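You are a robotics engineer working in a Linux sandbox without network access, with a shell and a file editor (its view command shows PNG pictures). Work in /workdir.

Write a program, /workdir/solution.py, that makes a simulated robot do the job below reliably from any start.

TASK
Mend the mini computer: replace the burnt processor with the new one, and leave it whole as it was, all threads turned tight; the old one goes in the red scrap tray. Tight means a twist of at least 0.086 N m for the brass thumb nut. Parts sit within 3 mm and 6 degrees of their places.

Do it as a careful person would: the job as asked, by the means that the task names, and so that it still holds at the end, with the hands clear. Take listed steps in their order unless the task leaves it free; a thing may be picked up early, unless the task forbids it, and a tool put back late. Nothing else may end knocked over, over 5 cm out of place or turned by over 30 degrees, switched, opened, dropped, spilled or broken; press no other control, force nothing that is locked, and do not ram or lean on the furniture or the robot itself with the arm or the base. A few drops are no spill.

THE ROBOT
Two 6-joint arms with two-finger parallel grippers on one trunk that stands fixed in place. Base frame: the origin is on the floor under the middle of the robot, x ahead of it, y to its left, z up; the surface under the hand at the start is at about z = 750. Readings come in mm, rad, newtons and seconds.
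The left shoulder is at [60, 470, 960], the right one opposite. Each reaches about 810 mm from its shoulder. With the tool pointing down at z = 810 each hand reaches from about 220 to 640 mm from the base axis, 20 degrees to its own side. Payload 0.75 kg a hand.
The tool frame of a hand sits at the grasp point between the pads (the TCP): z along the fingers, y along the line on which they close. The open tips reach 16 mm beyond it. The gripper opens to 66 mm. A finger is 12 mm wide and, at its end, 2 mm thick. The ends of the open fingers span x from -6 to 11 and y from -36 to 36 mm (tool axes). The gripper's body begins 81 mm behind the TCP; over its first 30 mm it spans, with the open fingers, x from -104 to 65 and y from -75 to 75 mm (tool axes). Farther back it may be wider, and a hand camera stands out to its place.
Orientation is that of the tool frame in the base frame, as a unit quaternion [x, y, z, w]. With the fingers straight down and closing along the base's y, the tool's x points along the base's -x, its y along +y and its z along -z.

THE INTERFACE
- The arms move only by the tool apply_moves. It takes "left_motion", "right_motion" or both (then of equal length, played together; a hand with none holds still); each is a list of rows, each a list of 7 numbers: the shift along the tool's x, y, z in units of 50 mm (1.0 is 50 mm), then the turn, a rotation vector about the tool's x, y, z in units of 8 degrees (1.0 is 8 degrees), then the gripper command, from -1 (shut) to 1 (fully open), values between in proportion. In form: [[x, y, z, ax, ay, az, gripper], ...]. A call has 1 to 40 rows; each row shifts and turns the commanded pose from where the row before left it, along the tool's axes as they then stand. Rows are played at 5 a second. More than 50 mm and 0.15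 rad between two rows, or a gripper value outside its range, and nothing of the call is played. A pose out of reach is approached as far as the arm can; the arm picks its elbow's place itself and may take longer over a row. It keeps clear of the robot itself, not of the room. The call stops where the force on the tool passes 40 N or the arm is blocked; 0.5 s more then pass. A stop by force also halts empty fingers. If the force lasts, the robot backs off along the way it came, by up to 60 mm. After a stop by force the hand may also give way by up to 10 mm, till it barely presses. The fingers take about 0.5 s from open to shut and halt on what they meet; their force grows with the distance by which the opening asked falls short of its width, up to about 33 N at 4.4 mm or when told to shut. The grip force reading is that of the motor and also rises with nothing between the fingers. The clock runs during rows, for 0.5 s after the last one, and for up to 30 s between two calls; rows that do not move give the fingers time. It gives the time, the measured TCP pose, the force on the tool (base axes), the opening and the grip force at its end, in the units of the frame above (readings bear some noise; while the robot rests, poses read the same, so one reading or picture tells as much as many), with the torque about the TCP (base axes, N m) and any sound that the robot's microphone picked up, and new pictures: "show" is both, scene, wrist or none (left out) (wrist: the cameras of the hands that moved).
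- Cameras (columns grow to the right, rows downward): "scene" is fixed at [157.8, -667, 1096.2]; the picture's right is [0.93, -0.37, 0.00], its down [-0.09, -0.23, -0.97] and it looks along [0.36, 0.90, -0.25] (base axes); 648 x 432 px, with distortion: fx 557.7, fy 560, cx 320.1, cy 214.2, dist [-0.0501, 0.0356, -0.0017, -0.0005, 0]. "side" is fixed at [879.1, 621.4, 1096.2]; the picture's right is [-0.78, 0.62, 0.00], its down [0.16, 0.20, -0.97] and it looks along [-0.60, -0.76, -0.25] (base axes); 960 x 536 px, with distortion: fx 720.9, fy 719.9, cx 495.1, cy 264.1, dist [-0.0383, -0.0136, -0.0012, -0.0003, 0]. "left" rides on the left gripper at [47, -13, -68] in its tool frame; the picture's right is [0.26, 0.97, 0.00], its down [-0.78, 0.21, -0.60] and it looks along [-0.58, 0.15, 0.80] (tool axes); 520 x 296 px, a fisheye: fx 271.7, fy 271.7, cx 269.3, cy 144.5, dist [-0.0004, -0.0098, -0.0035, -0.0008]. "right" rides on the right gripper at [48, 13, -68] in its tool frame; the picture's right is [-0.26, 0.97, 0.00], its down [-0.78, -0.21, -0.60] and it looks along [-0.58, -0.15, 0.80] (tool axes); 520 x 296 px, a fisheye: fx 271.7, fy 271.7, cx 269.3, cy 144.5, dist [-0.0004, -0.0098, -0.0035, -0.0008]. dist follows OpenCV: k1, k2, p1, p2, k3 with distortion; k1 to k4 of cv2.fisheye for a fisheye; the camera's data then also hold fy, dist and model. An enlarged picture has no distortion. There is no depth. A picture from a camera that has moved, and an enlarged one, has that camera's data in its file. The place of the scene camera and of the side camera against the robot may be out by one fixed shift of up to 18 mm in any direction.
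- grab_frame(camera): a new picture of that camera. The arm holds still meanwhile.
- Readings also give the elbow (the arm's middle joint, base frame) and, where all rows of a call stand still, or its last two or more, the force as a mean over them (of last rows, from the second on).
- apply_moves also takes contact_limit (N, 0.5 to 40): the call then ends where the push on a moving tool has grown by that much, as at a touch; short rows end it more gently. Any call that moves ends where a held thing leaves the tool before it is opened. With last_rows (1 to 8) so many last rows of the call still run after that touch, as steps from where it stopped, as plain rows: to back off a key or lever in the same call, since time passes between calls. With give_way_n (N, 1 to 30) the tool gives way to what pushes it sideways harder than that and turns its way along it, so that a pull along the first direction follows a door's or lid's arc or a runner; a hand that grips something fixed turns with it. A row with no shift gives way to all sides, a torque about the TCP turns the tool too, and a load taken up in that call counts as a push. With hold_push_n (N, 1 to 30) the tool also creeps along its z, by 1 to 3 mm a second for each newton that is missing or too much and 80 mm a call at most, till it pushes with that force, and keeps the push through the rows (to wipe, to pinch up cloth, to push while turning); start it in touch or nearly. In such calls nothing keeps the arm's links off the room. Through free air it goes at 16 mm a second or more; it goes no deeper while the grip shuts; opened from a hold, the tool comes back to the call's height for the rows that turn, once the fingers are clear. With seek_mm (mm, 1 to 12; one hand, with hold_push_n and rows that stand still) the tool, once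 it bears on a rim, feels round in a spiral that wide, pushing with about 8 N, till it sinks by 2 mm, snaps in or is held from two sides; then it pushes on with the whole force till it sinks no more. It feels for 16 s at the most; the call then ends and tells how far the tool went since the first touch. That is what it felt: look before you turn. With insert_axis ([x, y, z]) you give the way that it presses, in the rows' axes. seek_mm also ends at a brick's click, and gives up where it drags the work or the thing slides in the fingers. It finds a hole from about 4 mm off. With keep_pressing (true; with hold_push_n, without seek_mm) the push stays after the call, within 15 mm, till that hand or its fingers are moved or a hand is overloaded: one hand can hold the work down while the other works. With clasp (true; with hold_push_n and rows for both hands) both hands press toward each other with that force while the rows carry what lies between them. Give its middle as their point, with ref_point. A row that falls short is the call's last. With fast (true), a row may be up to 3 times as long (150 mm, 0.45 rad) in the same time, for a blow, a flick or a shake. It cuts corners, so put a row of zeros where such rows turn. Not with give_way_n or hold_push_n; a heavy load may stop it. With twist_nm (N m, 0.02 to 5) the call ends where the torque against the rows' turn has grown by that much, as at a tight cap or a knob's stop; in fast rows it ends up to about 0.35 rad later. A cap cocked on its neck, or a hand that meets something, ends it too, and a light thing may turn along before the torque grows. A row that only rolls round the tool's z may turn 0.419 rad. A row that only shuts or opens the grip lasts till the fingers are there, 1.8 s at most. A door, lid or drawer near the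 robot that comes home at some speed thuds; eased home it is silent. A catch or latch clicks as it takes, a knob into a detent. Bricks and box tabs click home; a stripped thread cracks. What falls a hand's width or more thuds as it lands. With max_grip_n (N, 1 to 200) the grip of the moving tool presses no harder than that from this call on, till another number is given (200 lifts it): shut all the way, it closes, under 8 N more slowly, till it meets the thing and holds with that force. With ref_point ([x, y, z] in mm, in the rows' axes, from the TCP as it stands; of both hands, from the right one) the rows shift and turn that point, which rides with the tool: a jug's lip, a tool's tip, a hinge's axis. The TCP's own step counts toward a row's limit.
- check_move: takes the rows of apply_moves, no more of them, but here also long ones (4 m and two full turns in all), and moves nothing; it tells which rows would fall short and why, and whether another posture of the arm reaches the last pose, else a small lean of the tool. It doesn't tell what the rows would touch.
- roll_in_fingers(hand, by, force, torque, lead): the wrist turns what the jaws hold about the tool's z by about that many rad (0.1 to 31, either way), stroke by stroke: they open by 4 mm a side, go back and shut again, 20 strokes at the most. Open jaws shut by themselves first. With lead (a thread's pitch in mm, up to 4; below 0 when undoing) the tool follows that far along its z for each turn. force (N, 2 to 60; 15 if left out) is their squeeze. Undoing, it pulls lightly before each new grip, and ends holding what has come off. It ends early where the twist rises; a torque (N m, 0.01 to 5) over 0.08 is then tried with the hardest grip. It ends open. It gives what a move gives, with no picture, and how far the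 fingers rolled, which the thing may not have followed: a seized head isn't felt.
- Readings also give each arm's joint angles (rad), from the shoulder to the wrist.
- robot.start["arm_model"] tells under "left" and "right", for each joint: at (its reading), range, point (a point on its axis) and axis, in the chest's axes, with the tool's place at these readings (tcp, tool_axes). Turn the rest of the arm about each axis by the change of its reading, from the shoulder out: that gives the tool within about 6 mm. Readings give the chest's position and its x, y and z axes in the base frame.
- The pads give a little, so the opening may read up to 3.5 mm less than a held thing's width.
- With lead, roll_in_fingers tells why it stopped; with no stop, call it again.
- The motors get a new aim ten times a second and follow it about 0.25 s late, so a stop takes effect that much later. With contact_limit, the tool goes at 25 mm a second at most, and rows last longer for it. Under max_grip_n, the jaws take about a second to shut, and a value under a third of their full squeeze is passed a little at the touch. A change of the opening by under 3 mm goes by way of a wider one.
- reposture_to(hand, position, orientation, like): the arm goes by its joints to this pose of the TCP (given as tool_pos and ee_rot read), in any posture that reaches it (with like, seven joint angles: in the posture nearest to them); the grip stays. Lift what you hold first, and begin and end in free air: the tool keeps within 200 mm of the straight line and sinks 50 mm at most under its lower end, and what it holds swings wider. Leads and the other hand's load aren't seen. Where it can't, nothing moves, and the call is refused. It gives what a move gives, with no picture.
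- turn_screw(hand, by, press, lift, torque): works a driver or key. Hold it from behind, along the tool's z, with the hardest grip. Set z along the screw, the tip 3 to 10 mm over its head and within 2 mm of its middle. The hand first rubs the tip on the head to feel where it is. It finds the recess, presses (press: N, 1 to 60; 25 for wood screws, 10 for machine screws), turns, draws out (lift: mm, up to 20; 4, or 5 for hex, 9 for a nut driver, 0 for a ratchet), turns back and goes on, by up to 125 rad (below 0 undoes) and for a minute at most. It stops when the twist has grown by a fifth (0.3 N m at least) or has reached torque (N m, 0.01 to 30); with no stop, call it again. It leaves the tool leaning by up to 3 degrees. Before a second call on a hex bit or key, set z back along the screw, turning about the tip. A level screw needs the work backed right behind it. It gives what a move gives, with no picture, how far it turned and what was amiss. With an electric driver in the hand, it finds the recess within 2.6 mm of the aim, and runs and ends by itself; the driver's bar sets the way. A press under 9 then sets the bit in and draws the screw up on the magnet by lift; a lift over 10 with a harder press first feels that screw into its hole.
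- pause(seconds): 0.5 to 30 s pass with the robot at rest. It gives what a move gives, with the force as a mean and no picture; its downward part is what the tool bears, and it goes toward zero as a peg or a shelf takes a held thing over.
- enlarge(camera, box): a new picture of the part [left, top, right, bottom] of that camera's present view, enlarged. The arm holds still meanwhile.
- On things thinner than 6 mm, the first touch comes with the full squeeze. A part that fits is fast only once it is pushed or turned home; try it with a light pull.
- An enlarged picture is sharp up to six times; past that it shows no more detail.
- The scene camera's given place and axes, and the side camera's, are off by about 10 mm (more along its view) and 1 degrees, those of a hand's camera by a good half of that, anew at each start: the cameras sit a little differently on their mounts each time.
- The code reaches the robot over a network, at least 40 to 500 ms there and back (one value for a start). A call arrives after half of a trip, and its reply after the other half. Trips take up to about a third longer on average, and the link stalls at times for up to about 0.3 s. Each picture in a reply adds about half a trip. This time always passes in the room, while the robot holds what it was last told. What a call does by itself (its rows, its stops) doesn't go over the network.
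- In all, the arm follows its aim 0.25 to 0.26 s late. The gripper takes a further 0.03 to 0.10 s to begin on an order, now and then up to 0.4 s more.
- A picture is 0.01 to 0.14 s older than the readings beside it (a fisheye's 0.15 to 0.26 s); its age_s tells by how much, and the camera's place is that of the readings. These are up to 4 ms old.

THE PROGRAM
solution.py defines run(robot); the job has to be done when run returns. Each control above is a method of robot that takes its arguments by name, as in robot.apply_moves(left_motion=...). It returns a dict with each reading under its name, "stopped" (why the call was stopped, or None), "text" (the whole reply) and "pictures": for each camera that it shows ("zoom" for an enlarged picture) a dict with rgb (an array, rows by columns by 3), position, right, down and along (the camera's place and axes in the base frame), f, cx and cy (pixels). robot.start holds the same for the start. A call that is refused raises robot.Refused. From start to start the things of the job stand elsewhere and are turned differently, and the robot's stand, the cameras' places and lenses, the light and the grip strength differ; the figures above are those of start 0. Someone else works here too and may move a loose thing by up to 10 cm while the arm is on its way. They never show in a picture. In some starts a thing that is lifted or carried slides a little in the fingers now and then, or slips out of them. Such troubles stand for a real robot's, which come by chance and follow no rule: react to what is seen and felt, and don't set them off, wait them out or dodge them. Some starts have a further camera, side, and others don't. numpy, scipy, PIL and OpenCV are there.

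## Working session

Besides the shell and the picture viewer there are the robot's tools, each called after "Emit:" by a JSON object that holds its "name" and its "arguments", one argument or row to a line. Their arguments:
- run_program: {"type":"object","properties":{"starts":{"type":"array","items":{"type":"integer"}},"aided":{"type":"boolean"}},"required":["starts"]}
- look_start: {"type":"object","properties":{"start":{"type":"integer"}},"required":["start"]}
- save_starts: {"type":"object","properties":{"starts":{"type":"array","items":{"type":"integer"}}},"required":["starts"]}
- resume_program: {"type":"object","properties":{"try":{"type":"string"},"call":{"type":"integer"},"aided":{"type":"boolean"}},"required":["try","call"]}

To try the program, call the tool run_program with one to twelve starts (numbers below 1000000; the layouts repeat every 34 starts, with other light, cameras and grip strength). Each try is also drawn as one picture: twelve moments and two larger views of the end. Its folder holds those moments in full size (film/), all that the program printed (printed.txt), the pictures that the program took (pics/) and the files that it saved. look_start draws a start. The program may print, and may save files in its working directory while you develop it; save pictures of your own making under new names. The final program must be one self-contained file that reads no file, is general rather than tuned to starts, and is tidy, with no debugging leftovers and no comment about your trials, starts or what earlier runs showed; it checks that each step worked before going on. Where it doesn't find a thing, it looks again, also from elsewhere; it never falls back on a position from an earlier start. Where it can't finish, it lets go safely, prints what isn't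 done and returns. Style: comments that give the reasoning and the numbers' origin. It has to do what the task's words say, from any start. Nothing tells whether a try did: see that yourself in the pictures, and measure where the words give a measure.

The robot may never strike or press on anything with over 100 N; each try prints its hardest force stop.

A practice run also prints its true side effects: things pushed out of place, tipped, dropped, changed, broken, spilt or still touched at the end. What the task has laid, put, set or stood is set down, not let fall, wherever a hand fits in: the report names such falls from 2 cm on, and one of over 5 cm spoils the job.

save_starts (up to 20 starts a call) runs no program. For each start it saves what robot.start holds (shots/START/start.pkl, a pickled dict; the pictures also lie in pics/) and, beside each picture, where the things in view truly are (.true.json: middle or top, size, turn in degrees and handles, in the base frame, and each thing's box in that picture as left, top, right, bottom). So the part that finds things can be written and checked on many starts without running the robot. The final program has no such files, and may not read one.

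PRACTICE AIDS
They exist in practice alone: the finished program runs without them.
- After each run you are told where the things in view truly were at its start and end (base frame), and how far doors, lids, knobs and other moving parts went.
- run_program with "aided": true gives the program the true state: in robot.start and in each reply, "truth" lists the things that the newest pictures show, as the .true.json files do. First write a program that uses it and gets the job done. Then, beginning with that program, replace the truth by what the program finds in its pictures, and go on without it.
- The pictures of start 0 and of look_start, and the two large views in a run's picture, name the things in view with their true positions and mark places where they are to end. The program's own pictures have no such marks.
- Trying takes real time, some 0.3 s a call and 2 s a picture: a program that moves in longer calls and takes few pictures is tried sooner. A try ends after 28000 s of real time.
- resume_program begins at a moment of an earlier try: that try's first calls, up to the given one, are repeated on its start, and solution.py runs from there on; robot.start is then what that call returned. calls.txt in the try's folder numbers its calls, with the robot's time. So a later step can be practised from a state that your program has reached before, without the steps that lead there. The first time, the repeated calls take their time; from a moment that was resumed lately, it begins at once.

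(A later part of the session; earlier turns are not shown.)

```bash
cd /workdir; cat src/a_geometry.py src/b_fit.py
```

```text
import contextlib
import copy
import itertools

import cv2
import numpy as np
from scipy import ndimage
from scipy.optimize import least_squares
from scipy.spatial import ConvexHull
from scipy.spatial.transform import Rotation


# ----------------------------------------------------------------------------
# Poses: 4 x 4 matrices, millimetres
# ----------------------------------------------------------------------------

def pose(position=(0, 0, 0), rotation=None):
    T = np.eye(4)
    T[:3, 3] = position
    if rotation is not None:
        T[:3, :3] = rotation
    return T


def turn(rotvec):
    return Rotation.from_rotvec(rotvec).as_matrix()


def turn_of(R):
    return Rotation.from_matrix(R[:3, :3]).as_rotvec()


def flat(x, y, z, yaw=0.0):
    """The pose of a thing that lies level."""
    return pose((x, y, z), turn((0, 0, yaw)))


def inv(T):
    return pose(-T[:3, :3].T @ T[:3, 3], T[:3, :3].T)


def apply(T, points):
    return np.asarray(points, float) @ T[:3, :3].T + T[:3, 3]


def nudge(T, step):
    """T shifted by step[:3] and turned by step[3:], both in its own axes."""
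    return T @ pose(step[:3], turn(step[3:]))


def gap_between(A, B):
    """The step with which nudge() takes A to B."""
    D = inv(A) @ B
    return np.r_[D[:3, 3], turn_of(D)]


def yaw_of(T):
    return float(np.arctan2(T[1, 0] - T[0, 1], T[0, 0] + T[1, 1]))


def place_of(T):
    return (*T[:2, 3], yaw_of(T))


def level(T):
    return flat(*T[:3, 3], yaw_of(T))


def tilt_of(T):
    return float(np.arccos(np.clip(T[2, 2], -1, 1)))


def wrap(angle, period=2 * np.pi):
    return (angle + period / 2) % period - period / 2


def unit(v):
    return v / np.maximum(np.linalg.norm(v, axis=-1, keepdims=True), 1e-9)


DEG = np.pi / 180


# ----------------------------------------------------------------------------
# Pictures
# ----------------------------------------------------------------------------

FAINT_EDGE = 3.0        # slope of tone per pixel; the cameras' grain alone gives about 1

# Ranges of log(red / green), log(blue / green) and log(green / its median), read off the things' pictures.
ANY = (-9, 9)
TINTS = {"wood": ((-0.03, 0.48), (-0.62, -0.13), ANY),
         "green": ((-9, -0.12), (-9, 0.0), ANY),
         "blue": ((-9, -0.12), (0.2, 9), ANY),
         "red": ((0.6, 9), (-0.35, 0.35), ANY),
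         "yellow": ((-0.15, 0.5), (-9, -0.5), ANY),
         "grey": ((-0.1, 0.1), (-0.14, 0.17), ANY),
         "pale": ((-0.1, 0.1), (-0.16, 0.12), (0.25, 9)),
         "dark": ((-0.2, 0.16), (-0.17, 0.3), (-9, -0.2))}


class Picture:
    """A picture with its lens. All points are given in the camera's own axes."""

    def __init__(self, data, cast=np.zeros(2)):
        self.rgb, self.cast = np.ascontiguousarray(data["rgb"]), cast
        self.height, self.width = self.rgb.shape[:2]
        self.f = np.array([data["f"], data.get("fy", data["f"])], float)
        self.centre = np.array([data["cx"], data["cy"]], float)
        self.model, self.dist = data.get("model"), data.get("dist")
        axes = np.array([data["right"], data["down"], data["along"]], float).T
        self.told_pose = pose(data["position"], Rotation.from_matrix(axes).as_matrix())
        self.tone = cv2.GaussianBlur(self.rgb.astype(np.float32), (0, 0), 0.7)
        self.maps = {}

    def project(self, v):
        r, z = np.hypot(v[..., 0], v[..., 1]), v[..., 2]
        k = self.dist
        if self.model == "fisheye":
            angle = np.arctan2(r, z)
            a2 = angle ** 2
            radius = angle * (1 + a2 * (k[0] + a2 * (k[1] + a2 * (k[2] + a2 * k[3]))))
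            xy, seen = v[..., :2] * (radius / np.maximum(r, 1e-9))[..., None], angle < 1.05
        else:
            xy, seen = v[..., :2] / np.maximum(z, 1e-3)[..., None], z > 1
            if k is not None:
                x, y = xy[..., 0], xy[..., 1]
                r2 = x * x + y * y
                s = 1 + r2 * (k[0] + r2 * (k[1] + r2 * k[4]))
                xy = np.stack([x * s + 2 * k[2] * x * y + k[3] * (r2 + 2 * x * x),
                               y * s + 2 * k[3] * x * y + k[2] * (r2 + 2 * y * y)], -1)
                seen &= r2 < 1
        return np.where(seen[..., None], xy * self.f + self.centre, -1e4)

    def rays(self, pixels):
        """Unit rays through pixels: project() undone by iteration."""
        want = (np.asarray(pixels, float) - self.centre) / self.f
        xy = want.copy()
        for _ in range(8):
            if self.model == "fisheye":
                angle = np.linalg.norm(xy, axis=-1, keepdims=True)
                v = np.concatenate([xy * np.sinc(angle / np.pi), np.cos(angle)], -1)
            else:
                v = np.concatenate([xy, np.ones_like(xy[..., :1])], -1)
            got = self.project(v * 100)
            xy += np.where(got > -1e4, want - (got - self.centre) / self.f, 0)
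        return unit(v)

    def holds(self, pixels, margin=2):
        return np.all((pixels >= margin) & (pixels <= np.array([self.width, self.height]) - 1 - margin), -1)

    def cells(self, points):
        """The rows and columns that points fall on, and which of them are in the picture."""
        pixels = self.project(points.astype(np.float32))
        seen = self.holds(pixels, 0)
        columns, rows = np.moveaxis(np.where(seen[..., None], pixels + 0.5, 0).astype(int), -1, 0)
        return rows, columns, seen

    def sample(self, pixels, image=None):
        """Values at a two-dimensional array of pixel places."""
        pixels = pixels.astype(np.float32)
        return cv2.remap(self.tone if image is None else image, pixels[..., 0], pixels[..., 1],
                         cv2.INTER_LINEAR, borderMode=cv2.BORDER_REPLICATE)

    def shades(self):
        """The three logarithms that TINTS speaks of, without the camera's colour cast."""
        red, green, blue = np.moveaxis(np.log(self.tone + 6), -1, 0)
        return red - green - self.cast[0], blue - green - self.cast[1], green - np.median(green)

    def tint(self, name):
        """How well each pixel has that colour, from 0 to 1."""
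        inside = [np.minimum(shade - low, high - shade) for shade, (low, high) in zip(self.shades(), TINTS[name])]
        return np.clip(0.5 + np.min(inside, 0) / 0.08, 0, 1).astype(np.float32)

    def edge_maps(self, blur):
        """For eight directions of the normal: how much each pixel stands out as being near such an edge."""
        blur = round(blur * 2) / 2
        if blur not in self.maps:
            self.maps = dict(list(self.maps.items())[-2:])      # they are large, so only the last few are kept
            tone = cv2.GaussianBlur(16 * np.sqrt(self.tone + 4), (0, 0), max(0.5, blur / 5))
            gx, gy = (cv2.Sobel(tone, cv2.CV_32F, *d, scale=1 / 8) for d in ((1, 0), (0, 1)))
            xx, xy, yy = (cv2.GaussianBlur((a * b).sum(-1), (0, 0), 1.5) for a, b in ((gx, gx), (gx, gy), (gy, gy)))
            maps = []
            for a in np.arange(8) * np.pi / 4:
                energy = np.maximum((xx - yy) * np.cos(a) + 2 * xy * np.sin(a) - 0.6 * (xx + yy), 0).astype(np.float32)
                strong = cv2.GaussianBlur(energy / (energy + 1.6 * FAINT_EDGE ** 2), (0, 0), blur)
                maps.append(strong - cv2.GaussianBlur(strong, (0, 0), 3 * blur + 3))
            self.maps[blur] = np.array(maps)
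        return self.maps[blur]


# ----------------------------------------------------------------------------
# Shapes: convex solids that hide things, and edges to look for
# ----------------------------------------------------------------------------

class Shape:
    """Edges come in strokes. A stroke has a tag, and a sense: 1 if it is lighter on its left (the inside of an
    outline, seen from above), -1 if darker, 0 if that depends on the light. Spots are points of known colour."""

    def __init__(self, spacing=1.5):
        self.spacing = spacing
        self.solids, self.rods, self.spots = [], [], []
        self.points, self.tangents, self.strokes = np.zeros((0, 3)), np.zeros((0, 3)), np.zeros(0, int)
        self.tags, self.senses = [], []

    def _stroke(self, points, tangents, tag, sense):
        self.points = np.vstack([self.points, points])
        self.tangents = np.vstack([self.tangents, unit(tangents)])
        self.strokes = np.r_[self.strokes, np.full(len(points), len(self.tags))]
        self.tags.append(tag)
        self.senses.append(sense)

    def line(self, a, b, tag, sense=0):
        a, b = np.array(a, float), np.array(b, float)
        n = max(1, round(np.linalg.norm(b - a) / self.spacing))
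        self._stroke(a + np.outer((np.arange(n) + 0.5) / n, b - a), np.tile(b - a, (n, 1)), tag, sense)

    def outline(self, corners, z, tag, sense=0):
        for a, b in zip(corners, np.roll(corners, -1, 0)):
            self.line((*a, z), (*b, z), tag, sense)

    def circle(self, x, y, z, radius, tag, sense=0):
        a = np.linspace(0, 2 * np.pi, max(12, round(2 * np.pi * radius / self.spacing)), endpoint=False)
        c, s = np.cos(a), np.sin(a)
        self._stroke(np.c_[x + radius * c, y + radius * s, z + 0 * a], np.c_[-s, c, 0 * a], tag, sense)

    def paint(self, places, z, tint):
        self.spots.append((tint, np.c_[np.reshape(places, (-1, 2)), np.full(np.size(places) // 2, z)]))

    def solid(self, vertices):
        vertices = np.asarray(vertices, float)
        planes = np.unique(ConvexHull(vertices).equations.round(4), axis=0)
        middle = vertices.mean(0)
        self.solids.append((planes, middle, np.linalg.norm(vertices - middle, axis=1).max()))

    def prism(self, corners, z0, z1, top=None, foot=None, sense=0):
        """An upright prism; top and foot are the tags of those of its edges that are looked for."""
        self.solid([(*c, z) for c in corners for z in (z0, z1)])
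        if top:
            self.outline(corners, z1, top, sense)
        if foot:
            self.outline(corners, z0, foot)

    def rod(self, x, y, radius, z0, z1, top=None, foot=None, sides=None, sense=0):
        """An upright cylinder. Where its sides' outline lies depends on the view."""
        self.prism(polygon(x, y, radius, 12), z0, z1)
        if top:
            self.circle(x, y, z1, radius, top, sense)
        if foot:
            self.circle(x, y, z0, radius, foot)
        if sides:
            self.rods.append((x, y, radius, z0, z1, len(self.tags)))
            self.tags += [sides, sides]
            self.senses += [0, 0]

    def add(self, other, T, tags):
        """Takes in another shape that stands at T, with those of its edges that bear one of the tags."""
        for planes, middle, radius in other.solids:
            normals = planes[:, :3] @ T[:3, :3].T
            self.solids.append((np.c_[normals, planes[:, 3] - normals @ T[:3, 3]], apply(T, middle), radius))
        for stroke, (tag, sense) in enumerate(zip(other.tags, other.senses)):
            mine = other.strokes == stroke
            if tag in tags and mine.any():
                self._stroke(apply(T, other.points[mine]), other.tangents[mine] @ T[:3, :3].T, tag, sense)
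        self.spots += [(tint, apply(T, points)) for tint, points in other.spots]

    def top_spots(self):
        """The spots that show from above."""
        shown = [(tint, points[~self.hides(np.array([0, 0, 2000.0]), points)]) for tint, points in self.spots]
        return [(tint, points) for tint, points in shown if len(points)]

    def edges(self, eye):
        """Points, tangents and stroke numbers of all edges, seen from the point eye."""
        points, tangents, strokes = [self.points], [self.tangents], [self.strokes]
        for x, y, radius, z0, z1, stroke in self.rods:
            n = max(1, round((z1 - z0) / self.spacing))
            dx, dy = eye[0] - x, eye[1] - y
            if np.hypot(dx, dy) < 1.5 * radius:
                continue
            for k, side in enumerate((-1, 1)):
                a = np.arctan2(dy, dx) + side * np.arccos(radius / np.hypot(dx, dy))
                points.append(np.c_[np.full(n, x + radius * np.cos(a)), np.full(n, y + radius * np.sin(a)),
                                    z0 + (z1 - z0) * (np.arange(n) + 0.5) / n])
                tangents.append(np.tile([0.0, 0, 1], (n, 1)))
                strokes.append(np.full(n, stroke + k))
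        return np.vstack(points), np.vstack(tangents), np.concatenate(strokes)

    def distance(self, points, most=6.0):
        """About how far each point is outside the solids (below 0: inside), up to most."""
        distance = np.full(points.shape[:-1], most)
        for planes, middle, radius in self.solids:
            near = np.linalg.norm(points - middle, axis=-1) < radius + most
            distance[near] = np.minimum(distance[near], (points[near] @ planes[:, :3].T + planes[:, 3]).max(-1))
        return distance

    def hides(self, eye, points, swell=-0.05):
        """Which points lie behind one of the solids, each made larger by swell."""
        hidden = np.zeros(len(points), bool)
        way = points - eye
        length = np.linalg.norm(way, axis=1)
        for planes, middle, radius in self.solids:
            along = way @ (middle - eye) / length
            near = ~hidden & (np.sum((middle - eye) ** 2) - along ** 2 < (radius + abs(swell)) ** 2)
            if not near.any():
                continue
            rate = way[near] @ planes[:, :3].T
            room = swell - planes[:, 3] - planes[:, :3] @ eye
            rate[np.abs(rate) < 1e-9] = 1e-9
            t = room / rate
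            enter = np.where(rate < 0, t, 0).max(1)
            hidden[near] = enter < np.where(rate >= 0, t, 1).min(1).clip(max=1)
        return hidden


def rectangle(x, y, length, width):
    return np.array([(x + a * length / 2, y + b * width / 2) for a, b in CORNERS])


def patch(x, y, length, width, pitch):
    """Points spread over a rectangle, its edges included."""
    xs, ys = (np.linspace(c - size / 2, c + size / 2, 1 + int(np.ceil(size / pitch))) for c, size in ((x, length), (y, width)))
    return np.array([(a, b) for a in xs for b in ys])


def border(length, width, pitch):
    """Points along the edge of a rectangle round the origin."""
    points = patch(0, 0, length, width, pitch)
    return points[np.any(np.abs(points) > np.array([length, width]) / 2 - 1e-6, 1)]


def polygon(x, y, radius, n, start=0.0):
    a = start + np.arange(n) * 2 * np.pi / n
    return np.c_[x + radius * np.cos(a), y + radius * np.sin(a)]


CORNERS = ((-1, -1), (1, -1), (1, 1), (-1, 1))


# ----------------------------------------------------------------------------
# Fitting a shape's edges to pictures
# ----------------------------------------------------------------------------

def twist_matrix(T):
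    """Takes a small step in the axes of T to the same step in the axes that T is given in."""
    R, p = T[:3, :3], T[:3, 3]
    return np.block([[R, np.cross(p, R.T).T], [np.zeros((3, 3)), R]])


def spread(shift, angle, frame=None):
    """The covariance of a step from its standard deviations (mm, degrees) in the axes of frame."""
< truncated lines 351-373 >
...well)
        points, tangents, strokes, pixels = points[keep], tangents[keep], strokes[keep], pixels[keep]
        rate = np.stack([picture.project(apply(to_camera, points + 0.01 * axis)) - pixels
                         for axis in np.eye(3)], -1) * 100
        along = np.einsum("nij,nj->ni", rate, tangents)
        scale = np.linalg.norm(rate, axis=(1, 2)) / np.sqrt(2)
        rate = np.concatenate([rate, np.cross(points[:, None], rate)], -1)
        normals = unit(along)[:, ::-1] * (-1, 1)
        keep = np.linalg.norm(along, axis=1) > 0.2 * scale     # an edge seen end on shows no line
        return strokes[keep], points[keep], pixels[keep], normals[keep], rate[keep], scale[keep]

    def plan(self, image, x, y, z):
        """The image as it falls on a level grid of points; NaN where these are out of sight."""
        points = np.stack([x, y, np.full_like(x, z)], -1)
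        pixels = self.picture.project(apply(inv(self.camera), points))
        seen = self.picture.holds(pixels)
        for other, where, swell in self.hiders:
            seen[seen] = ~other.hides(apply(inv(where), self.camera[:3, 3]), apply(inv(where), points[seen]), swell + 1.5)
        return np.where(seen, self.picture.sample(pixels, image), np.nan).astype(np.float32)

    def peaks(self, pixels, normals, senses, reach):
        """Across each edge point: the offsets (px) of the steps in tone, and how sure each is (0 to 1)."""
        across = np.arange(-reach - 2, reach + 3, dtype=float)
        line = pixels[:, None] + across[:, None] * normals[:, None]
        along = (normals[:, ::-1] * (1, -1))[:, None]
        tone = sum(self.picture.sample(line + k * along) for k in (-3, -1.5, 0, 1.5, 3)) / 5
        change = (tone[:, 2:] - tone[:, :-2]) / 2
        slope = np.linalg.norm(change, axis=-1) * (change.sum(-1) * senses[:, None] <= 0)
        before, here, after = slope[:, :-2], slope[:, 1:-1], slope[:, 2:]
        peak = (here > before) & (here >= after) & self.picture.holds(line[:, 2:-2])
        offsets = across[2:-2] + np.where(peak, (after - before) / np.maximum(4 * here - 2 * before - 2 * after, 1e-6), 0)
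        # Between dark faces a smaller step counts: it is weighed as a step in the tone's square root.
        strength = here ** 2 * 64 / (tone[:, 2:-2].mean(-1) + 4)
        return offsets, peak * strength / (strength + FAINT_EDGE ** 2)


class Fit:
    """A fitted pose, its covariance (a step in its own axes), and the share of its edges that were found."""

    def __init__(self, T, covariance, found, tags):
        self.T, self.covariance, self.found, self.tags = T, covariance, found, tags
        self.count = len(found)
        self.score = float(found.mean()) if len(found) else 0.0

    def share(self, *tags):
        mine = np.isin(self.tags, tags)
        return float(self.found[mine].mean()) if mine.sum() >= 4 else 0.0


def refine(views, shape, T, prior, covariance, slack, tags=None):
    """Pulls the shape's edges onto the nearest edges in the views, from slack (mm) off at the most.

    Each point is drawn to a weighted mean of the steps in tone across it. The window narrows from
    round to round, so that single strong edges nearby don't catch the fit early.
    """
    information = np.linalg.inv(covariance)
    windows = np.geomspace(max(slack, 0.3) / 1.5, 0.08, 4 + int(2 * np.log2(max(slack, 0.3) / 0.3)))
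    for group in np.array_split(windows, max(2, len(windows) // 3)):
        parts = []
        for k, view in enumerate(views):
            strokes, _, pixels, normals, rate, scale = view.edges(shape, T, tags)
            if len(strokes):
                parts.append((strokes, np.einsum("ni,nij->nj", normals, rate), scale, pixels, normals, view))
        if not parts:
            return Fit(T, covariance, np.zeros(0), np.zeros(0, str))
        strokes, J, scale = (np.concatenate([part[i] for part in parts]) for i in range(3))
        reach = int(min(60, 3 + 2.5 * group[0] * np.median(scale)))
        steps = [view.peaks(pixels, normals, np.array(shape.senses)[own], reach) for own, _, _, pixels, normals, view in parts]
        offsets, sure = (np.concatenate(x) for x in zip(*steps))
        # The points of one edge share its errors of about 0.07 mm, so a long edge doesn't count without end.
        variance = 0.4 ** 2 + np.bincount(strokes)[strokes] * (0.07 * scale) ** 2
        drift, step = gap_between(prior, T), np.zeros(6)
        for window in np.repeat(group, 3):
            width = np.maximum(window * scale, 0.8)[:, None]
            weight = sure * np.exp(-0.5 * ((offsets - (J @ step)[:, None]) / width) ** 2)
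            total = weight.sum(1)
            aim = (weight * offsets).sum(1) / np.maximum(total, 1e-9)
            scatter = (weight * (offsets - aim[:, None]) ** 2).sum(1) / np.maximum(total, 1e-9)
            trust = total / (total + 0.3) / (variance + scatter)
            H = J.T @ (J * trust[:, None]) + information
            step = np.linalg.solve(H, J.T @ (trust * aim) - information @ drift)
        T = nudge(T, step)
    width = np.maximum(0.15 * scale, 0.9)[:, None]
    found = (sure * np.exp(-0.5 * ((offsets - (J @ step)[:, None]) / width) ** 2)).max(1)
    return Fit(T, np.linalg.inv(H), found, np.array(shape.tags)[strokes])


def screw(steps):
    """The poses that a constant screw motion by each step leads to: turns about far axes stay exact."""
    v, w = steps[:, :3], steps[:, 3:]
    angle = np.maximum(np.linalg.norm(w, axis=1, keepdims=True), 1e-4)
    wv = np.cross(w, v)
    return turn(w), v + (1 - np.cos(angle)) / angle ** 2 * wv + (angle - np.sin(angle)) / angle ** 3 * np.cross(w, wv)


def scan(view, shape, T, covariance, tags, budget, keep):
    """The likeliest poses within 3 standard deviations of T, the grid's pitch (mm) and the uncertainty it leaves.

    The poses tried form a grid along those directions of the uncertainty that move the edges most.
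    """
    _, points, pixels, normals, rate, scale = view.edges(shape, T, tags)
    if len(points) < 10:
        return [], 0.0, covariance
    few = slice(None, None, 1 + len(points) // 160)
    points, normals, rate, scale = points[few], normals[few], rate[few], np.median(scale)
    root = np.linalg.cholesky(covariance)
    _, effect, axes = np.linalg.svd(rate.reshape(-1, 6) @ root / np.sqrt(len(points)), full_matrices=False)
    axes = axes @ root.T
    pitch = 3.0
    while np.prod(2 * np.round(3 * effect / pitch) + 1) > budget:
        pitch *= 1.1
    counts = np.round(3 * effect / pitch).astype(int)
    grid = np.stack(np.meshgrid(*[np.arange(-n, n + 1) * pitch / e for n, e in zip(counts, effect)], indexing="ij"), -1)
    inside = np.linalg.norm(grid, axis=-1) < 3.7
    R, p = screw(grid[inside] @ axes)
    sectors = np.round(np.arctan2(normals[:, 1], normals[:, 0]) / (np.pi / 8)).astype(int) % 8
    means = []
    for some in np.array_split(np.arange(len(p)), 1 + len(p) // 1000):
        moved = apply(inv(view.camera) @ T, points @ R[some].transpose(0, 2, 1) + p[some, None])
        v, u, seen = view.picture.cells(moved)
        means.append((view.picture.edge_maps(0.5 * pitch)[sectors, v, u] * seen).mean(1))
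    scores, index = np.zeros(inside.shape), np.zeros(inside.shape, int)
    scores[inside] = np.concatenate(means)
    index[inside] = np.arange(len(p))
    tops = np.argwhere((scores == ndimage.maximum_filter(scores, 3)) & (scores > 0))
    tops = sorted(map(tuple, tops), key=lambda top: -scores[top])[:keep]
    left = axes.T @ np.diag(np.minimum(1, 0.6 * pitch / effect) ** 2) @ axes
    return [T @ pose(p[index[top]], R[index[top]]) for top in tops], pitch / scale, left


def locate(views, shape, T, covariance, tags=None, budget=20000):
    """The best fit of the shape near T, however many edges of other things lie between."""
    view = views[0]
    starts, pitch, left = scan(view, shape, T, covariance, tags, budget, 5)
    fits = [refine(views, shape, start, T, covariance, max(0.6, 1.2 * pitch), tags) for start in [T] + starts]
    if pitch > 1.5:
        # A coarse grid tells roughly where to look: a finer one goes round each of its best places.
        for start in starts:
            nearer, fine, _ = scan(view, shape, start, left, tags, budget // 3, 2)
            fits += [refine(views, shape, near, T, covariance, max(0.6, 1.2 * fine), tags) for near in nearer]
    most = max(1, np.median([fit.count for fit in fits]))
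    best = max(fits, key=lambda fit: fit.score * min(1, fit.count / most))
    return refine(views, shape, best.T, T, covariance, 0.6, tags)


def search(view, spots, base, centre, reach, size, period, least, keep=3):
    """The level poses at the height base, within reach of centre, at which the spots best meet their colours.

    The score is the geometric mean over the colours, so that each of them has to be there.
    """
    pitch = float(np.clip(size / 25, 2, 5))
    steps = np.arange(-reach, reach + pitch, pitch)
    x, y = np.meshgrid(centre[0] + steps, centre[1] + steps, indexing="ij")
    yaws = np.arange(0, period or 1e-9, 10 * DEG)
    scores = np.ones((len(yaws), *x.shape), np.float32)
    for tint, points in spots:
        layer = np.nan_to_num(view.plan(view.picture.tint(tint), x, y, base + points[0, 2]), nan=0.15)
        for k, yaw in enumerate(yaws):
            cells = np.round((points @ turn((0, 0, -yaw)))[:, :2] / pitch).astype(int)
            middle = np.abs(cells).max()
            kernel = np.zeros((2 * middle + 1,) * 2, np.float32)
            np.add.at(kernel, tuple((cells + middle).T), 1 / len(cells))
            scores[k] *= cv2.filter2D(layer, -1, kernel, borderType=cv2.BORDER_CONSTANT) + 0.01
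    best, turned, found = scores.max(0) ** (1 / len(spots)), scores.argmax(0), []
    while len(found) < keep and best.max() > least:
        cell = np.unravel_index(best.argmax(), best.shape)
        found.append((flat(x[cell], y[cell], base, yaws[turned[cell]]), float(best[cell])))
        best[np.hypot(x - x[cell], y - y[cell]) < size / 2] = 0
    return found


class Clues:
    """What one view tells for or against each of very many poses of a shape of that size: its edges and its colours."""

    def __init__(self, view, shape, size):
        picture = view.picture
        self.picture, self.to_camera, self.shape = picture, inv(view.camera), shape
        self.faces = np.prod(size) / size * size.min() / np.prod(size)      # the areas of its box's sides, the largest being 1
        pixels = np.stack(np.meshgrid(np.arange(2.0, picture.width, 5), np.arange(2.0, picture.height, 5)), -1)
        ends = apply(view.camera, 600 * picture.rays(pixels.reshape(-1, 2)))
        hidden = np.any([other.hides(apply(inv(T), view.camera[:3, 3]), apply(inv(T), ends), swell)
                         for other, T, swell in view.hiders], 0)
        self.free = cv2.resize(np.float32(~hidden).reshape(pixels.shape[:2]), (picture.width, picture.height))
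        self.tints = [picture.tint(tint) * self.free for tint, _ in shape.spots]
        if size[1] < 20:        # a slim thing is in no patch of its colour that is much wider
            square = np.ones((int(3 * size[1] * picture.f[0] / 250),) * 2, np.uint8)
            self.tints = [np.maximum(tint - cv2.morphologyEx(np.maximum(tint, 1 - self.free), cv2.MORPH_OPEN, square), 0)
                          for tint in self.tints]

    def weigh(self, R, p, blur):
        """For the edges and for each colour: how much of it is found, and how much is in sight. blur is in mm."""
        picture, shape = self.picture, self.shape
        R, p = np.float32(self.to_camera[:3, :3] @ R).transpose(0, 2, 1), np.float32(apply(self.to_camera, p))[:, None]
        blur *= picture.f[0] / 250
        area = np.minimum(np.abs(R @ unit(p).transpose(0, 2, 1))[..., 0] @ self.faces, 1)
        points, tangents = thinned(shape.points, 70) @ R + p, thinned(shape.tangents, 70) @ R
        along = tangents[..., :2] * points[..., 2:] - points[..., :2] * tangents[..., 2:]
        sectors = np.round(np.arctan2(along[..., 0], -along[..., 1]) / (np.pi / 8)).astype(int) % 8
        rows, columns, seen = picture.cells(points)
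        layers = [(picture.edge_maps(max(1, blur))[sectors, rows, columns], seen * self.free[rows, columns])]
        for tint, (_, spots) in zip(self.tints, shape.spots):
            rows, columns, seen = picture.cells(thinned(spots, 20) @ R + p)
            layers.append((cv2.GaussianBlur(tint, (0, 0), blur)[rows, columns], seen * self.free[rows, columns]))
        return np.array([((found * seen).mean(1), seen.mean(1)) for found, seen in layers]) * area


def thinned(points, most):
    return np.float32(points[::1 + (len(points) - 1) // most])


def ranked(fits, clues):
    """The fits that have about the right colours, the best first: by the edges found beyond chance, and by the colours."""
    poses = np.array([fit.T for fit in fits])
    sums = sum(clue.weigh(poses[:, :3, :3], poses[:, :3, 3], 0.7) for clue in clues)[1:]
    colours = np.mean(sums[:, 0] / (sums[:, 1] + 0.1), 0)
    merits = colours * [np.sum(fit.found - 0.3) for fit in fits]
    return [fits[k] for k in np.argsort(-merits) if colours[k] > 0.4]


def breed(clues, R, middles, possible):
    """The likeliest poses for a thing that may lie anyhow, grown from random ones (turns R about their middles).

    Each round keeps the best, but only a few from any one spot, and tries small changes to them in sharper pictures.
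    """
    shape, random = clues[0].shape, np.random.default_rng(0)
    middle = (shape.points.min(0) + shape.points.max(0)) / 2
    squares = ((shape.points - middle) ** 2).mean(0)
    levers = np.sqrt(squares.sum() - squares)
    for blur in (6, 5, 4, 3, 2.5, 2, 1.5, 1):
        sums = np.concatenate([sum(clue.weigh(R[some], middles[some] - R[some] @ middle, blur) for clue in clues)
                               for some in np.array_split(np.arange(len(R)), 1 + len(R) // 6000)], -1)
        shares = sums[:, 0] / (sums[:, 1] + 2)      # what is seen only once, or edge on, counts for less
        scores = np.exp(np.log(shares[1:] + 0.04).mean(0)) * (shares[0] + 0.12)
        best = np.argsort(-scores)[:3000]
        best = best[possible(middles[best])]
        kinds = np.c_[np.round(middles[best] / (2 * blur)), np.round(2 * R[best, :, 2])]
        best = best[np.sort(np.unique(kinds, axis=0, return_index=True)[1])]
        spots = np.unique(np.round(middles[best, :2] / 45), axis=0, return_inverse=True)[1].ravel()
        ranks = np.tril(spots[:, None] == spots).sum(1)
        best, ranks = best[ranks <= 30][:360], ranks[ranks <= 30][:360]
        tops = [pose(middles[k] - R[k] @ middle, R[k]) for k in (*best[:4], *best[4:][ranks[4:] == 1][:6])]
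        parents = best[(len(best) * random.random(5000) ** 1.5).astype(int)]
        steps = random.normal(size=(5000, 6)) * blur * random.choice([0.4, 1, 2], (5000, 1))
        R, middles = np.r_[R[best], R[parents] @ turn(steps[:, 3:] / levers)], np.r_[middles[best], middles[parents] + steps[:, :3]]
    return tops
```

```bash
cd /workdir; cat src/c_models.py src/d_arm.py
```

```text
# ----------------------------------------------------------------------------
# The shapes of the fingers and of the parts, measured in enlarged pictures (mm)
# ----------------------------------------------------------------------------

TIP = 16.0              # the fingers' ends lie this far beyond the TCP
TIP_X = 2.8             # and their middle this far off the wrist's axis


def fingers(opening):
    """The two fingers, in the tool frame. Each is a hollow wedge that grows wider and thicker toward the hand."""
    shape = Shape(1.0)
    for side in (-1, 1):
        def corner(back, near, outer):
            x = 5 + 0.195 * back if near else -5 - 0.364 * back
            y = 1.8 + 0.444 * back if outer else -0.07 + 0.103 * back
            return np.array([TIP_X + x, side * (opening / 2 + y), TIP - back])

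        shape.solid([corner(back, near, outer) for back in (0, 70) for near in (0, 1) for outer in (0, 1)])
        shape.solid([corner(back, 1, outer) + (x, 0, 0) for back, x in ((40, 0), (50, 9), (75, 12), (75, -9))
                     for outer in (0, 1)])
        shape.line(corner(0, 0, 0), corner(0, 1, 0), "finger")
        shape.line(corner(0, 0, 0), corner(45, 0, 0), "finger")
        shape.line(corner(0, 1, 1), corner(36, 1, 1), "finger")
        apex = np.array([TIP_X - 1.27, corner(17.7, 0, 0)[1] - 0.01 * side, TIP - 17.7])
        for near in (0, 1):
            shape.line(apex, apex + corner(25, near, 0) - corner(0, near, 0), "hollow")
    return shape


# The computer's frame lies on the bench under its middle: x along the case, the blue memory strip toward -y.
CASE = np.array([170.0, 136.0])
RIM, BOARD = 24.0, 16.2
STUD_X, STUD_TOP = 46.0, 65.5
POST, PIN_TOP = (75.0, 22.0), 75.0


def computer():
    """The case and all that is fixed in it."""
    shape = Shape(2.0)
    shape.outline(rectangle(0, 0, *CASE), RIM, "case", 1)
    shape.outline(rectangle(0, 0, *CASE - 6.5), RIM, "case", -1)
    shape.outline(rectangle(0, 0, *CASE), 2.3, "case")
    shape.prism(rectangle(0, 0, *CASE - 1), 3, BOARD - 0.2)
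    shape.prism(rectangle(0, -57.9, 68, 1.8), BOARD, 23, top="fittings", sense=1)
    for side in (-1, 1):
        shape.prism(rectangle(side * 83.45, 0, 3.1, CASE[1]), 3, RIM - 0.05)
        shape.prism(rectangle(0, side * 66.45, CASE[0], 3.1), 3, RIM - 0.05)
        shape.prism(rectangle(side * 30, 55, 40.25, 14.25), BOARD, 22, top="fittings", sense=1)
        for x, y in ((69, 38), (72, -36), (71, -44)):
            shape.rod(side * x, y, 2.92, BOARD, 21.6, top="fittings", sense=1)
        shape.rod(side * STUD_X, 0, 3.4, BOARD, 46)
        shape.rod(side * STUD_X, 0, 1.95, 46, STUD_TOP - 0.7, sides="stud")
    for a, b in CORNERS:
        shape.rod(a * POST[0], b * POST[1], 3.6, BOARD + 2, 68.5, sides="post")
        shape.rod(a * POST[0], b * POST[1], 1.77, 68.5, PIN_TOP - 2)
    shape.paint([patch(0, side * 42, 120, 10, 10) for side in (-1, 1)], BOARD, "green")
    shape.paint(border(*CASE - 3, 12), RIM, "grey")
    shape.spacing = 1.2
    shape.prism(rectangle(0, 0, 43, 43), BOARD, 20.95, foot="socket")
    for quarter in range(4):
        R = turn((0, 0, quarter * np.pi / 2))
        shape.line(R @ (-10, 21.5, 20.95), R @ (10, 21.5, 20.95), "socket")
        for side in (-1, 1):
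            shape.line(R @ (side * 11.3, 21.5, 23.2), R @ (side * 18.7, 21.5, 23.2), "socket")
            shape.solid([R @ (side * x, y, z) for x in (11.1, 19) for y, z in ((19.1, 21), (21.5, 21), (19.1, 22), (21.5, 23.2))])
            shape.solid([R @ (side * x, y, z) for x in (22.5, 28) for y, z in ((28.4, 16), (31.4, 16), (28.4, 28), (31.4, 29.7))])
    return shape


# Each loose part has its frame under its middle, with the axes of the computer when it is in its seat.

def bracket():
    shape = Shape(2.0)
    shape.outline(rectangle(0, 0, 161.8, 56.95), 14, "plate")
    shape.circle(0, 0, 14.3, 26.25, "fan", -1)
    shape.circle(0, 0, 11.6, 8.5, "fan", 1)
    shape.prism(rectangle(0, 0, 54, 54), 0, 10.5)
    for side in (-1, 1):
        shape.prism(rectangle(side * 53.95, 0, 53.9, 56.9), 12, 13.95)
        shape.prism(rectangle(0, side * 27.5, 54, 1.9), 12, 13.95)
    shape.paint([patch(side * 53, 0, 42, 46, 9) for side in (-1, 1)], 14, "grey")
    shape.paint(polygon(0, 0, 18, 12), 12, "dark")
    shape.paint(patch(0, 0, 6, 6, 3), 11.6, "pale")
    shape.spacing = 0.8
    for a, b in CORNERS:
        shape.circle(a * POST[0], b * POST[1], 14, 2.45, "hole")
    return shape


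def nut():
    shape = Shape(0.8)
    shape.rod(0, 0, 8.75, 2.8, 11.6, top="top", foot="knurl", sides="knurl")
    shape.rod(0, 0, 4.6, -0.3, 2.8, foot="hub", sides="hub")
    for z in (-0.3, 11.6):
        shape.circle(0, 0, z, 2.05, "hole")
    for radius, z in ((6.5, 7.2), (3.5, 0.8)):      # inside it, so that they show from all sides
        shape.paint(polygon(0, 0, radius, 12), z, "yellow")
    return shape


def bar():
    shape = Shape(1.5)
    shape.prism(rectangle(0, 0, 107.9, 12), 0.3, 5.5, top="bar", foot="bar")
    shape.paint(patch(0, 0, 100, 5, 5), 5.6, "blue")
    shape.spacing = 0.8
    for side in (-1, 1):
        shape.circle(side * STUD_X, 0, 6, 3.0, "hole")
    return shape


def sink():
    shape = Shape(2.5)
    shape.prism(rectangle(0, 0, 56.1, 56.1), 0, 21.8, foot="block")
    for fin in np.arange(-7, 8) * 3.91:
        for side in (-1, 1):
            shape.line((fin - 0.5, side * 28.05, 21.85), (fin + 0.5, side * 28.05, 21.85), "block")
            for sense in (-1, 1):
                face = fin + 0.73 * sense
                tag, sense = ("block", 0) if abs(face) > 28 else ("fins", sense * side)
                shape.line((face, side * 8, 21.85), (face, side * 27, 21.85), tag, sense)
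    for side in (-1, 1):
        shape.line((-27, side * 7, 21.85), (27, side * 7, 21.85), "block")
    for z in (2, 21.9):
        shape.paint(patch(0, 0, 50, 50, 12.5), z, "grey")
    return shape


MARK = patch(-15.2, -15.2, 2.4, 2.4, 1.2)       # points of a processor's yellow triangle, were it in its first corner


def chip(burnt):
    shape = Shape(1.0)
    shape.prism(rectangle(0, 0, 37.25, 37.25), 0, 1.2, top="substrate")
    shape.prism(rectangle(0, 0, 29.6, 29.6), 1, 3.95)
    for quarter in range(4):
        R = turn((0, 0, quarter * np.pi / 2))
        shape.line(R @ (-12.5, 15.05, 4), R @ (12.5, 15.05, 4), "lid")
    shape.paint(border(34, 34, 4), 1.3, "green")
    if burnt:       # its lid has turned the colour of wood, round a black blotch
        shape.paint(border(26, 26, 6), 4, "wood")
        shape.paint(patch(0, 0, 6, 6, 3), 4, "dark")
    else:
        shape.paint(patch(0, 0, 24, 24, 8), 4, "grey")
    return shape


def rounded(shape, length, width, z, radius, tag, sense=0):
    """The straight parts of a rectangle with round corners."""
    corners = rectangle(0, 0, length, width)
    for a, b in zip(corners, np.roll(corners, -1, 0)):
        inset = radius * unit(b - a)
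        shape.line((*(a + inset), z), (*(b - inset), z), tag, sense)


REST_HEIGHT = 12.0


def rest():
    """The plate that the new processor waits on, raised on a block that it hides."""
    shape = Shape(1.5)
    shape.prism(rectangle(0, 0, 58, 58), 0, 3.4)
    rounded(shape, 59.5, 59.5, 3.5, 7, "rest", 1)
    shape.paint(border(51, 51, 6), 3.5, "pale")
    return shape


TRAY, TRAY_FLOOR = np.array([100.0, 85.0, 22.0]), 4.0


def tray():
    shape = Shape(2.0)
    rounded(shape, *TRAY - (0.6, 0.6, 1), 10, "rim")
    rounded(shape, *TRAY - (5.6, 5.6, 0.6), 8, "rim", -1)
    rounded(shape, *TRAY[:2], 1.5, 10, "foot")
    shape.prism(rectangle(0, 0, *TRAY[:2] - 5), 0, TRAY_FLOOR)
    for side in (-1, 1):
        shape.prism(rectangle(side * (TRAY[0] / 2 - 1.5), 0, 2, TRAY[1] - 10), 0, TRAY[2] - 1)
        shape.prism(rectangle(0, side * (TRAY[1] / 2 - 1.5), TRAY[0] - 10, 2), 0, TRAY[2] - 1)
    shape.paint(patch(0, 0, *TRAY[:2] - 10, 8), TRAY[2], "red")
    return shape


# ----------------------------------------------------------------------------
# The arms
# ----------------------------------------------------------------------------

FULL_OPENING = 66.0
MOVING_JOINTS = [0, 1, 3, 4, 5, 6]      # the third of the seven readings belongs to no joint
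STRAIGHT_ELBOW = 0.2                    # the elbow's reading with the arm stretched out


class Trouble(Exception):
    """A step didn't work out."""


class Lost(Trouble):
    """A thing has been sought everywhere."""


def pointing_down(position, yaw=0.0, pitch=0.0):
    """A tool pose with the fingers down. The camera looks toward the bearing yaw, with pitch more steeply."""
    return pose(position, turn((0, 0, yaw)) @ np.diag([-1.0, 1.0, -1.0]) @ turn((0, pitch, 0)))


def heading(T):
    """The bearing that the camera of a tool at T looks toward."""
    return float(np.arctan2(-T[0, 1], T[1, 1]))


def between(A, B, share):
    """The pose on the straight way from A to B."""
    return pose(A[:3, 3] + share * (B[:3, 3] - A[:3, 3]), A[:3, :3] @ turn(share * turn_of(inv(A) @ B)))


def raised(T, height):
    return pose((0, 0, height)) @ T


def backed(T, distance):
    """The tool drawn back along its fingers."""
    return T @ pose((0, 0, -distance))


class Chain:
    """The joints of one arm, from robot.start["arm_model"]."""

    def __init__(self, model, chest):
        self.zero = np.array(model["at"])[MOVING_JOINTS]
        self.limits = np.array(model["range"])[MOVING_JOINTS]
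        self.points = np.array(model["point"])[MOVING_JOINTS] + chest
        self.axes = unit(np.array(model["axis"])[MOVING_JOINTS])
        self.tool = pose(np.array(model["tcp"]) + chest, turn(turn_of(np.array(model["tool_axes"]).T)))
        self.shoulder = self.points[1]
        self.waist_sense = np.sign(self.axes[0, 2])
        self.roll_sense = np.sign(self.axes[5] @ self.tool[:3, 2])      # 1 if the last joint turns as a screw goes in

    def forward(self, q):
        """The tool's pose, and its rates (shift, turn; base axes) with each joint."""
        M, axes, points = np.eye(4), [], []
        for axis, point, R in zip(self.axes, self.points, turn(self.axes * (q - self.zero)[:, None])):
            axes.append(M[:3, :3] @ axis)
            points.append(apply(M, point))
            M = M @ pose(point - R @ point, R)
        T = M @ self.tool
        return T, np.vstack([np.cross(axes, T[:3, 3] - np.array(points)).T, np.transpose(axes)])

    def solve(self, T, q):
        """The joint angles near q that give the tool pose T, or None."""
        weight = np.array([1, 1, 1, 200, 200, 200.0])
        q = np.array(q, float)
        for _ in range(60):
            now, J = self.forward(q)
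            error = np.r_[T[:3, 3] - now[:3, 3], turn_of(T[:3, :3] @ now[:3, :3].T)] * weight
            if np.linalg.norm(error) < 0.01:
                return q
            J = J * weight[:, None]
            step = np.linalg.solve(J.T @ J + 4 * np.eye(6), J.T @ error)
            q += step * min(1, 0.3 / np.abs(step).max())
            q[2] = max(q[2], STRAIGHT_ELBOW + 0.02)
        return None


class Arm:
    """One arm, moved in true poses: the joints' zero errors and their friction are allowed for here.

    A joint comes to rest short of its aim by sag + band when it went up, by sag - band when it went down.
    Both are learnt from the readings as the arm moves, and added to the rows.
    """

    def __init__(self, robot, side):
        self.robot, self.side = robot, side
        start = robot.start
        self.chain = Chain(start["arm_model"][side], np.array(start["chest position"]))
        self.offsets = np.zeros(6)
        self.opening = FULL_OPENING
        self.clicks = 0         # how often a catch has been heard to take
        self.take(start)
        self.aim, self.heading = self.q.copy(), np.zeros(6)
        self.lag = np.c_[np.zeros(6), np.array([3, 12, 4, 4, 4, 3]) * 1e-3]
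        self.lag_covariance = np.array([np.diag([s, b]) ** 2 for s, b in zip((2, 8, 5, 4, 4, 4), (1, 5, 2, 1, 1, 1))]) * 1e-6
        self.lens = Picture(start["pictures"][side])
        self.eye = inv(self.read_pose) @ self.lens.told_pose        # the camera in the tool frame
        self.cast = np.zeros(2)

    def take(self, reply):
        """Keeps the readings of a reply."""
        side = self.side
        self.reply = reply
        self.read_pose = pose(reply[side + "_tool_pos"], Rotation.from_quat(reply[side + "_ee_rot"]).as_matrix())
        self.q = np.array(reply[side + "_joint angles"])[MOVING_JOINTS]
        self.gap = reply[side + "_finger_gap"]
        return reply

    @property
    def T(self):
        return self.chain.forward(self.q + self.offsets)[0]

    @property
    def camera(self):
        return self.T @ self.eye

    def bearing(self, point):
        return float(np.arctan2(*(point[:2] - self.chain.shoulder[:2])[::-1]))

    def distance(self, points):
        return np.linalg.norm(np.asarray(points)[..., :2] - self.chain.shoulder[:2], axis=-1)

    def leaning(self, T, lean):
        """T tipped about its origin, its top toward the shoulder."""
        bearing = self.bearing(T[:3, 3])
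        return pose(T[:3, 3], turn(lean * np.array([np.sin(bearing), -np.cos(bearing), 0])) @ T[:3, :3])

    def twist(self, T):
        """How far the wrist is rolled from its middle with the tool at T."""
        return wrap(heading(T) - self.bearing(T[:3, 3]))

    def joints_for(self, T, near=None):
        """The readings at which the tool is truly at T, or None where the arm can't get there with room to spare."""
        if near is None:
            waist, roll = self.chain.waist_sense * self.bearing(T[:3, 3]), -self.chain.roll_sense * self.twist(T)
            near = np.array([waist, 0.3, 1.3, 0, 1.3, roll])        # elbow up, hand down
        q = self.chain.solve(T, near + self.offsets)
        if q is None:
            return None
        q = q - self.offsets
        inside = np.all((q > self.chain.limits[:, 0] + 0.04) & (q < self.chain.limits[:, 1] - 0.04))
        return q if inside and q[2] > STRAIGHT_ELBOW + 0.12 else None

    def reaches(self, T, lift, spare=0):
        """Whether the tool gets to T and to lift above it, also spare farther out."""
        T = pose((*spare * unit(T[:2, 3] - self.chain.shoulder[:2]), 0)) @ T
        return all(self.joints_for(raised(T, height)) is not None for height in (0, lift))

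    def line(self, goals, speed):
        """Joint readings, one set a row, along straight lines through the goals; speed in mm a second."""
        poses = [self.T, *goals]
        steps = np.array([gap_between(A, B) for A, B in zip(poses, poses[1:])])
        rows = np.maximum(np.linalg.norm(steps[:, :3], axis=1) / (speed / 5), np.linalg.norm(steps[:, 3:], axis=1) / 0.12)
        ends = np.r_[0, np.cumsum(rows + 1e-6)]
        path = [self.q]
        for place in np.interp(np.linspace(0, ends[-1], int(ends[-1]) + 2)[1:], ends, np.arange(len(poses))):
            k = min(int(place), len(goals) - 1)
            T = between(poses[k], poses[k + 1], place - k)
            path.append(self.joints_for(T, path[-1]))
            if path[-1] is None:
                raise Trouble(f"the {self.side} arm can't reach {T[:3, 3].round()}")
        return path[1:]

    def follow(self, path, rest=1, touching=False, **options):
        """Plays a path of joint readings. Returns why the arm was stopped, or None."""
        aims, place, heading = [self.aim], self.q.copy(), self.heading.copy()
        moved = np.zeros(6, bool)
        for q in path:
            going = np.abs(q - place) > 0.0007          # half a step of the joints' encoders
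            fresh = np.where(going, np.sign(q - place), heading)
            lag = self.lag[:, 0] + self.lag[:, 1] * fresh
            if np.any((fresh != heading)[:3]) and len(path) > 1 and len(aims) == 1:
                aims.append(np.where(fresh != heading, place + lag, aims[-1]))      # take up the slack first
            heading, moved, place = fresh, moved | going, np.where(going, q, place)
            aims.append(np.where(going, q + lag, aims[-1]))
        before, self.aim, self.heading = self.q, aims[-1], heading
        stopped = self.play([self.chain.forward(aim)[0] for aim in aims], rest, **options)
        if not stopped and not touching:
            self.learn(moved, np.abs(self.q - before))
        return stopped

    def play(self, poses, rest, **options):
        rows = []
        for A, B in zip(poses, poses[1:]):
            step = gap_between(A, B)
            count = int(np.ceil(max(np.linalg.norm(step[:3]) / 48, np.linalg.norm(step[3:]) / 0.145, 1e-6)))
            for k in range(count):
                rows.append(self.row(gap_between(between(A, B, k / count), between(A, B, (k + 1) / count))))
        rows += [self.row()] * rest
        for first in range(0, len(rows), 40):
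            stopped = self.run(rows[first:first + 40], **options)
            if stopped:
                return stopped
        return None

    def row(self, step=np.zeros(6)):
        return [float(x) for x in (*step[:3] / 50, *step[3:] / (8 * DEG), 2 * self.opening / FULL_OPENING - 1)]

    def learn(self, moved, travel):
        """A Kalman step for the sag and the band of each joint that moved."""
        for j in range(6):
            P = self.lag_covariance[j]
            P += np.diag([0.0007 ** 2 + (0.02 * travel[1:3].sum() * (j in (1, 2))) ** 2, (0.003 * travel[j]) ** 2])
            if moved[j]:
                h = np.array([1, self.heading[j]])
                gain = P @ h / (h @ P @ h + 0.002 ** 2)
                self.lag[j] += gain * (self.aim[j] - self.q[j] - h @ self.lag[j])
                P -= np.outer(gain, h @ P)
        self.lag[:, 1] = np.clip(self.lag[:, 1], 0.001, 0.03)

    def lose_aim(self):
        """A stop sets the aim to about where the arm stands; what is left over shows as a new sag."""
        self.aim, self.heading = self.q.copy(), np.zeros(6)
        self.lag_covariance[:, 0, 0] += 0.006 ** 2

    def move(self, *goals, speed=150, **options):
        self.insist(self.follow(self.line(goals, speed), **options))

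    def settle(self, goal, beside, above, tries=7, touching=False):
        """Friction leaves the tool a millimetre or two off, differently each time: moves until the readings are near."""
        more = np.zeros(3)
        for _ in range(tries):
            self.move(pose(more) @ goal, speed=50, touching=touching)
            off = self.T[:3, 3] - goal[:3, 3]
            if np.hypot(*off[:2]) < beside and abs(off[2]) < above:
                return True
            if touching:        # the lags aren't learnt then, so a lasting error is made up for here
                more = np.clip(more - 0.3 * off, -3, 3)
        return False

    def bear_down(self, goal):
        """Lowers the tool past the goal until something holds it up. Returns how far above the goal that is."""
        for depth in (2.5, 5, 8, 11):       # the arm gives 1 to 3 N for each millimetre
            self.move(raised(goal, -depth), speed=25, touching=True)
            height = self.T[2, 3] - goal[2, 3]
            if height > 1.5 - depth and (height < 0.8 or depth > 3):
                break
        return height

    def insist(self, stopped):
        if stopped:
            raise Trouble(f"the {self.side} arm was stopped: {stopped}")

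    def run(self, rows, **options):
        reply = self.take(self.robot.apply_moves(**{self.side + "_motion": rows}, **options))
        self.clicks += any("heard" in line and ("snap" in line or "click" in line) for line in reply["text"].splitlines())
        stopped = reply["stopped"] or ("out of reach" if "out of reach" in reply["text"] else None)
        if stopped:
            self.lose_aim()
        return stopped

    def grip(self, opening):
        self.opening = float(np.clip(opening, 0, FULL_OPENING))
        self.run([self.row()])

    def roll(self, angle, rate=0.41, **options):
        """Turns the last joint alone to this angle (growing as a screw goes in), at most by rate a row."""
        angle -= self.chain.roll_sense * self.aim[5]
        count = int(np.ceil(abs(angle) / rate))
        self.aim[5] += self.chain.roll_sense * angle
        return self.run([self.row(np.r_[0, 0, 0, 0, 0, angle / count]) for _ in range(count)] + [self.row()], **options)

    @property
    def rolled(self):
        return self.chain.roll_sense * self.q[5]
```

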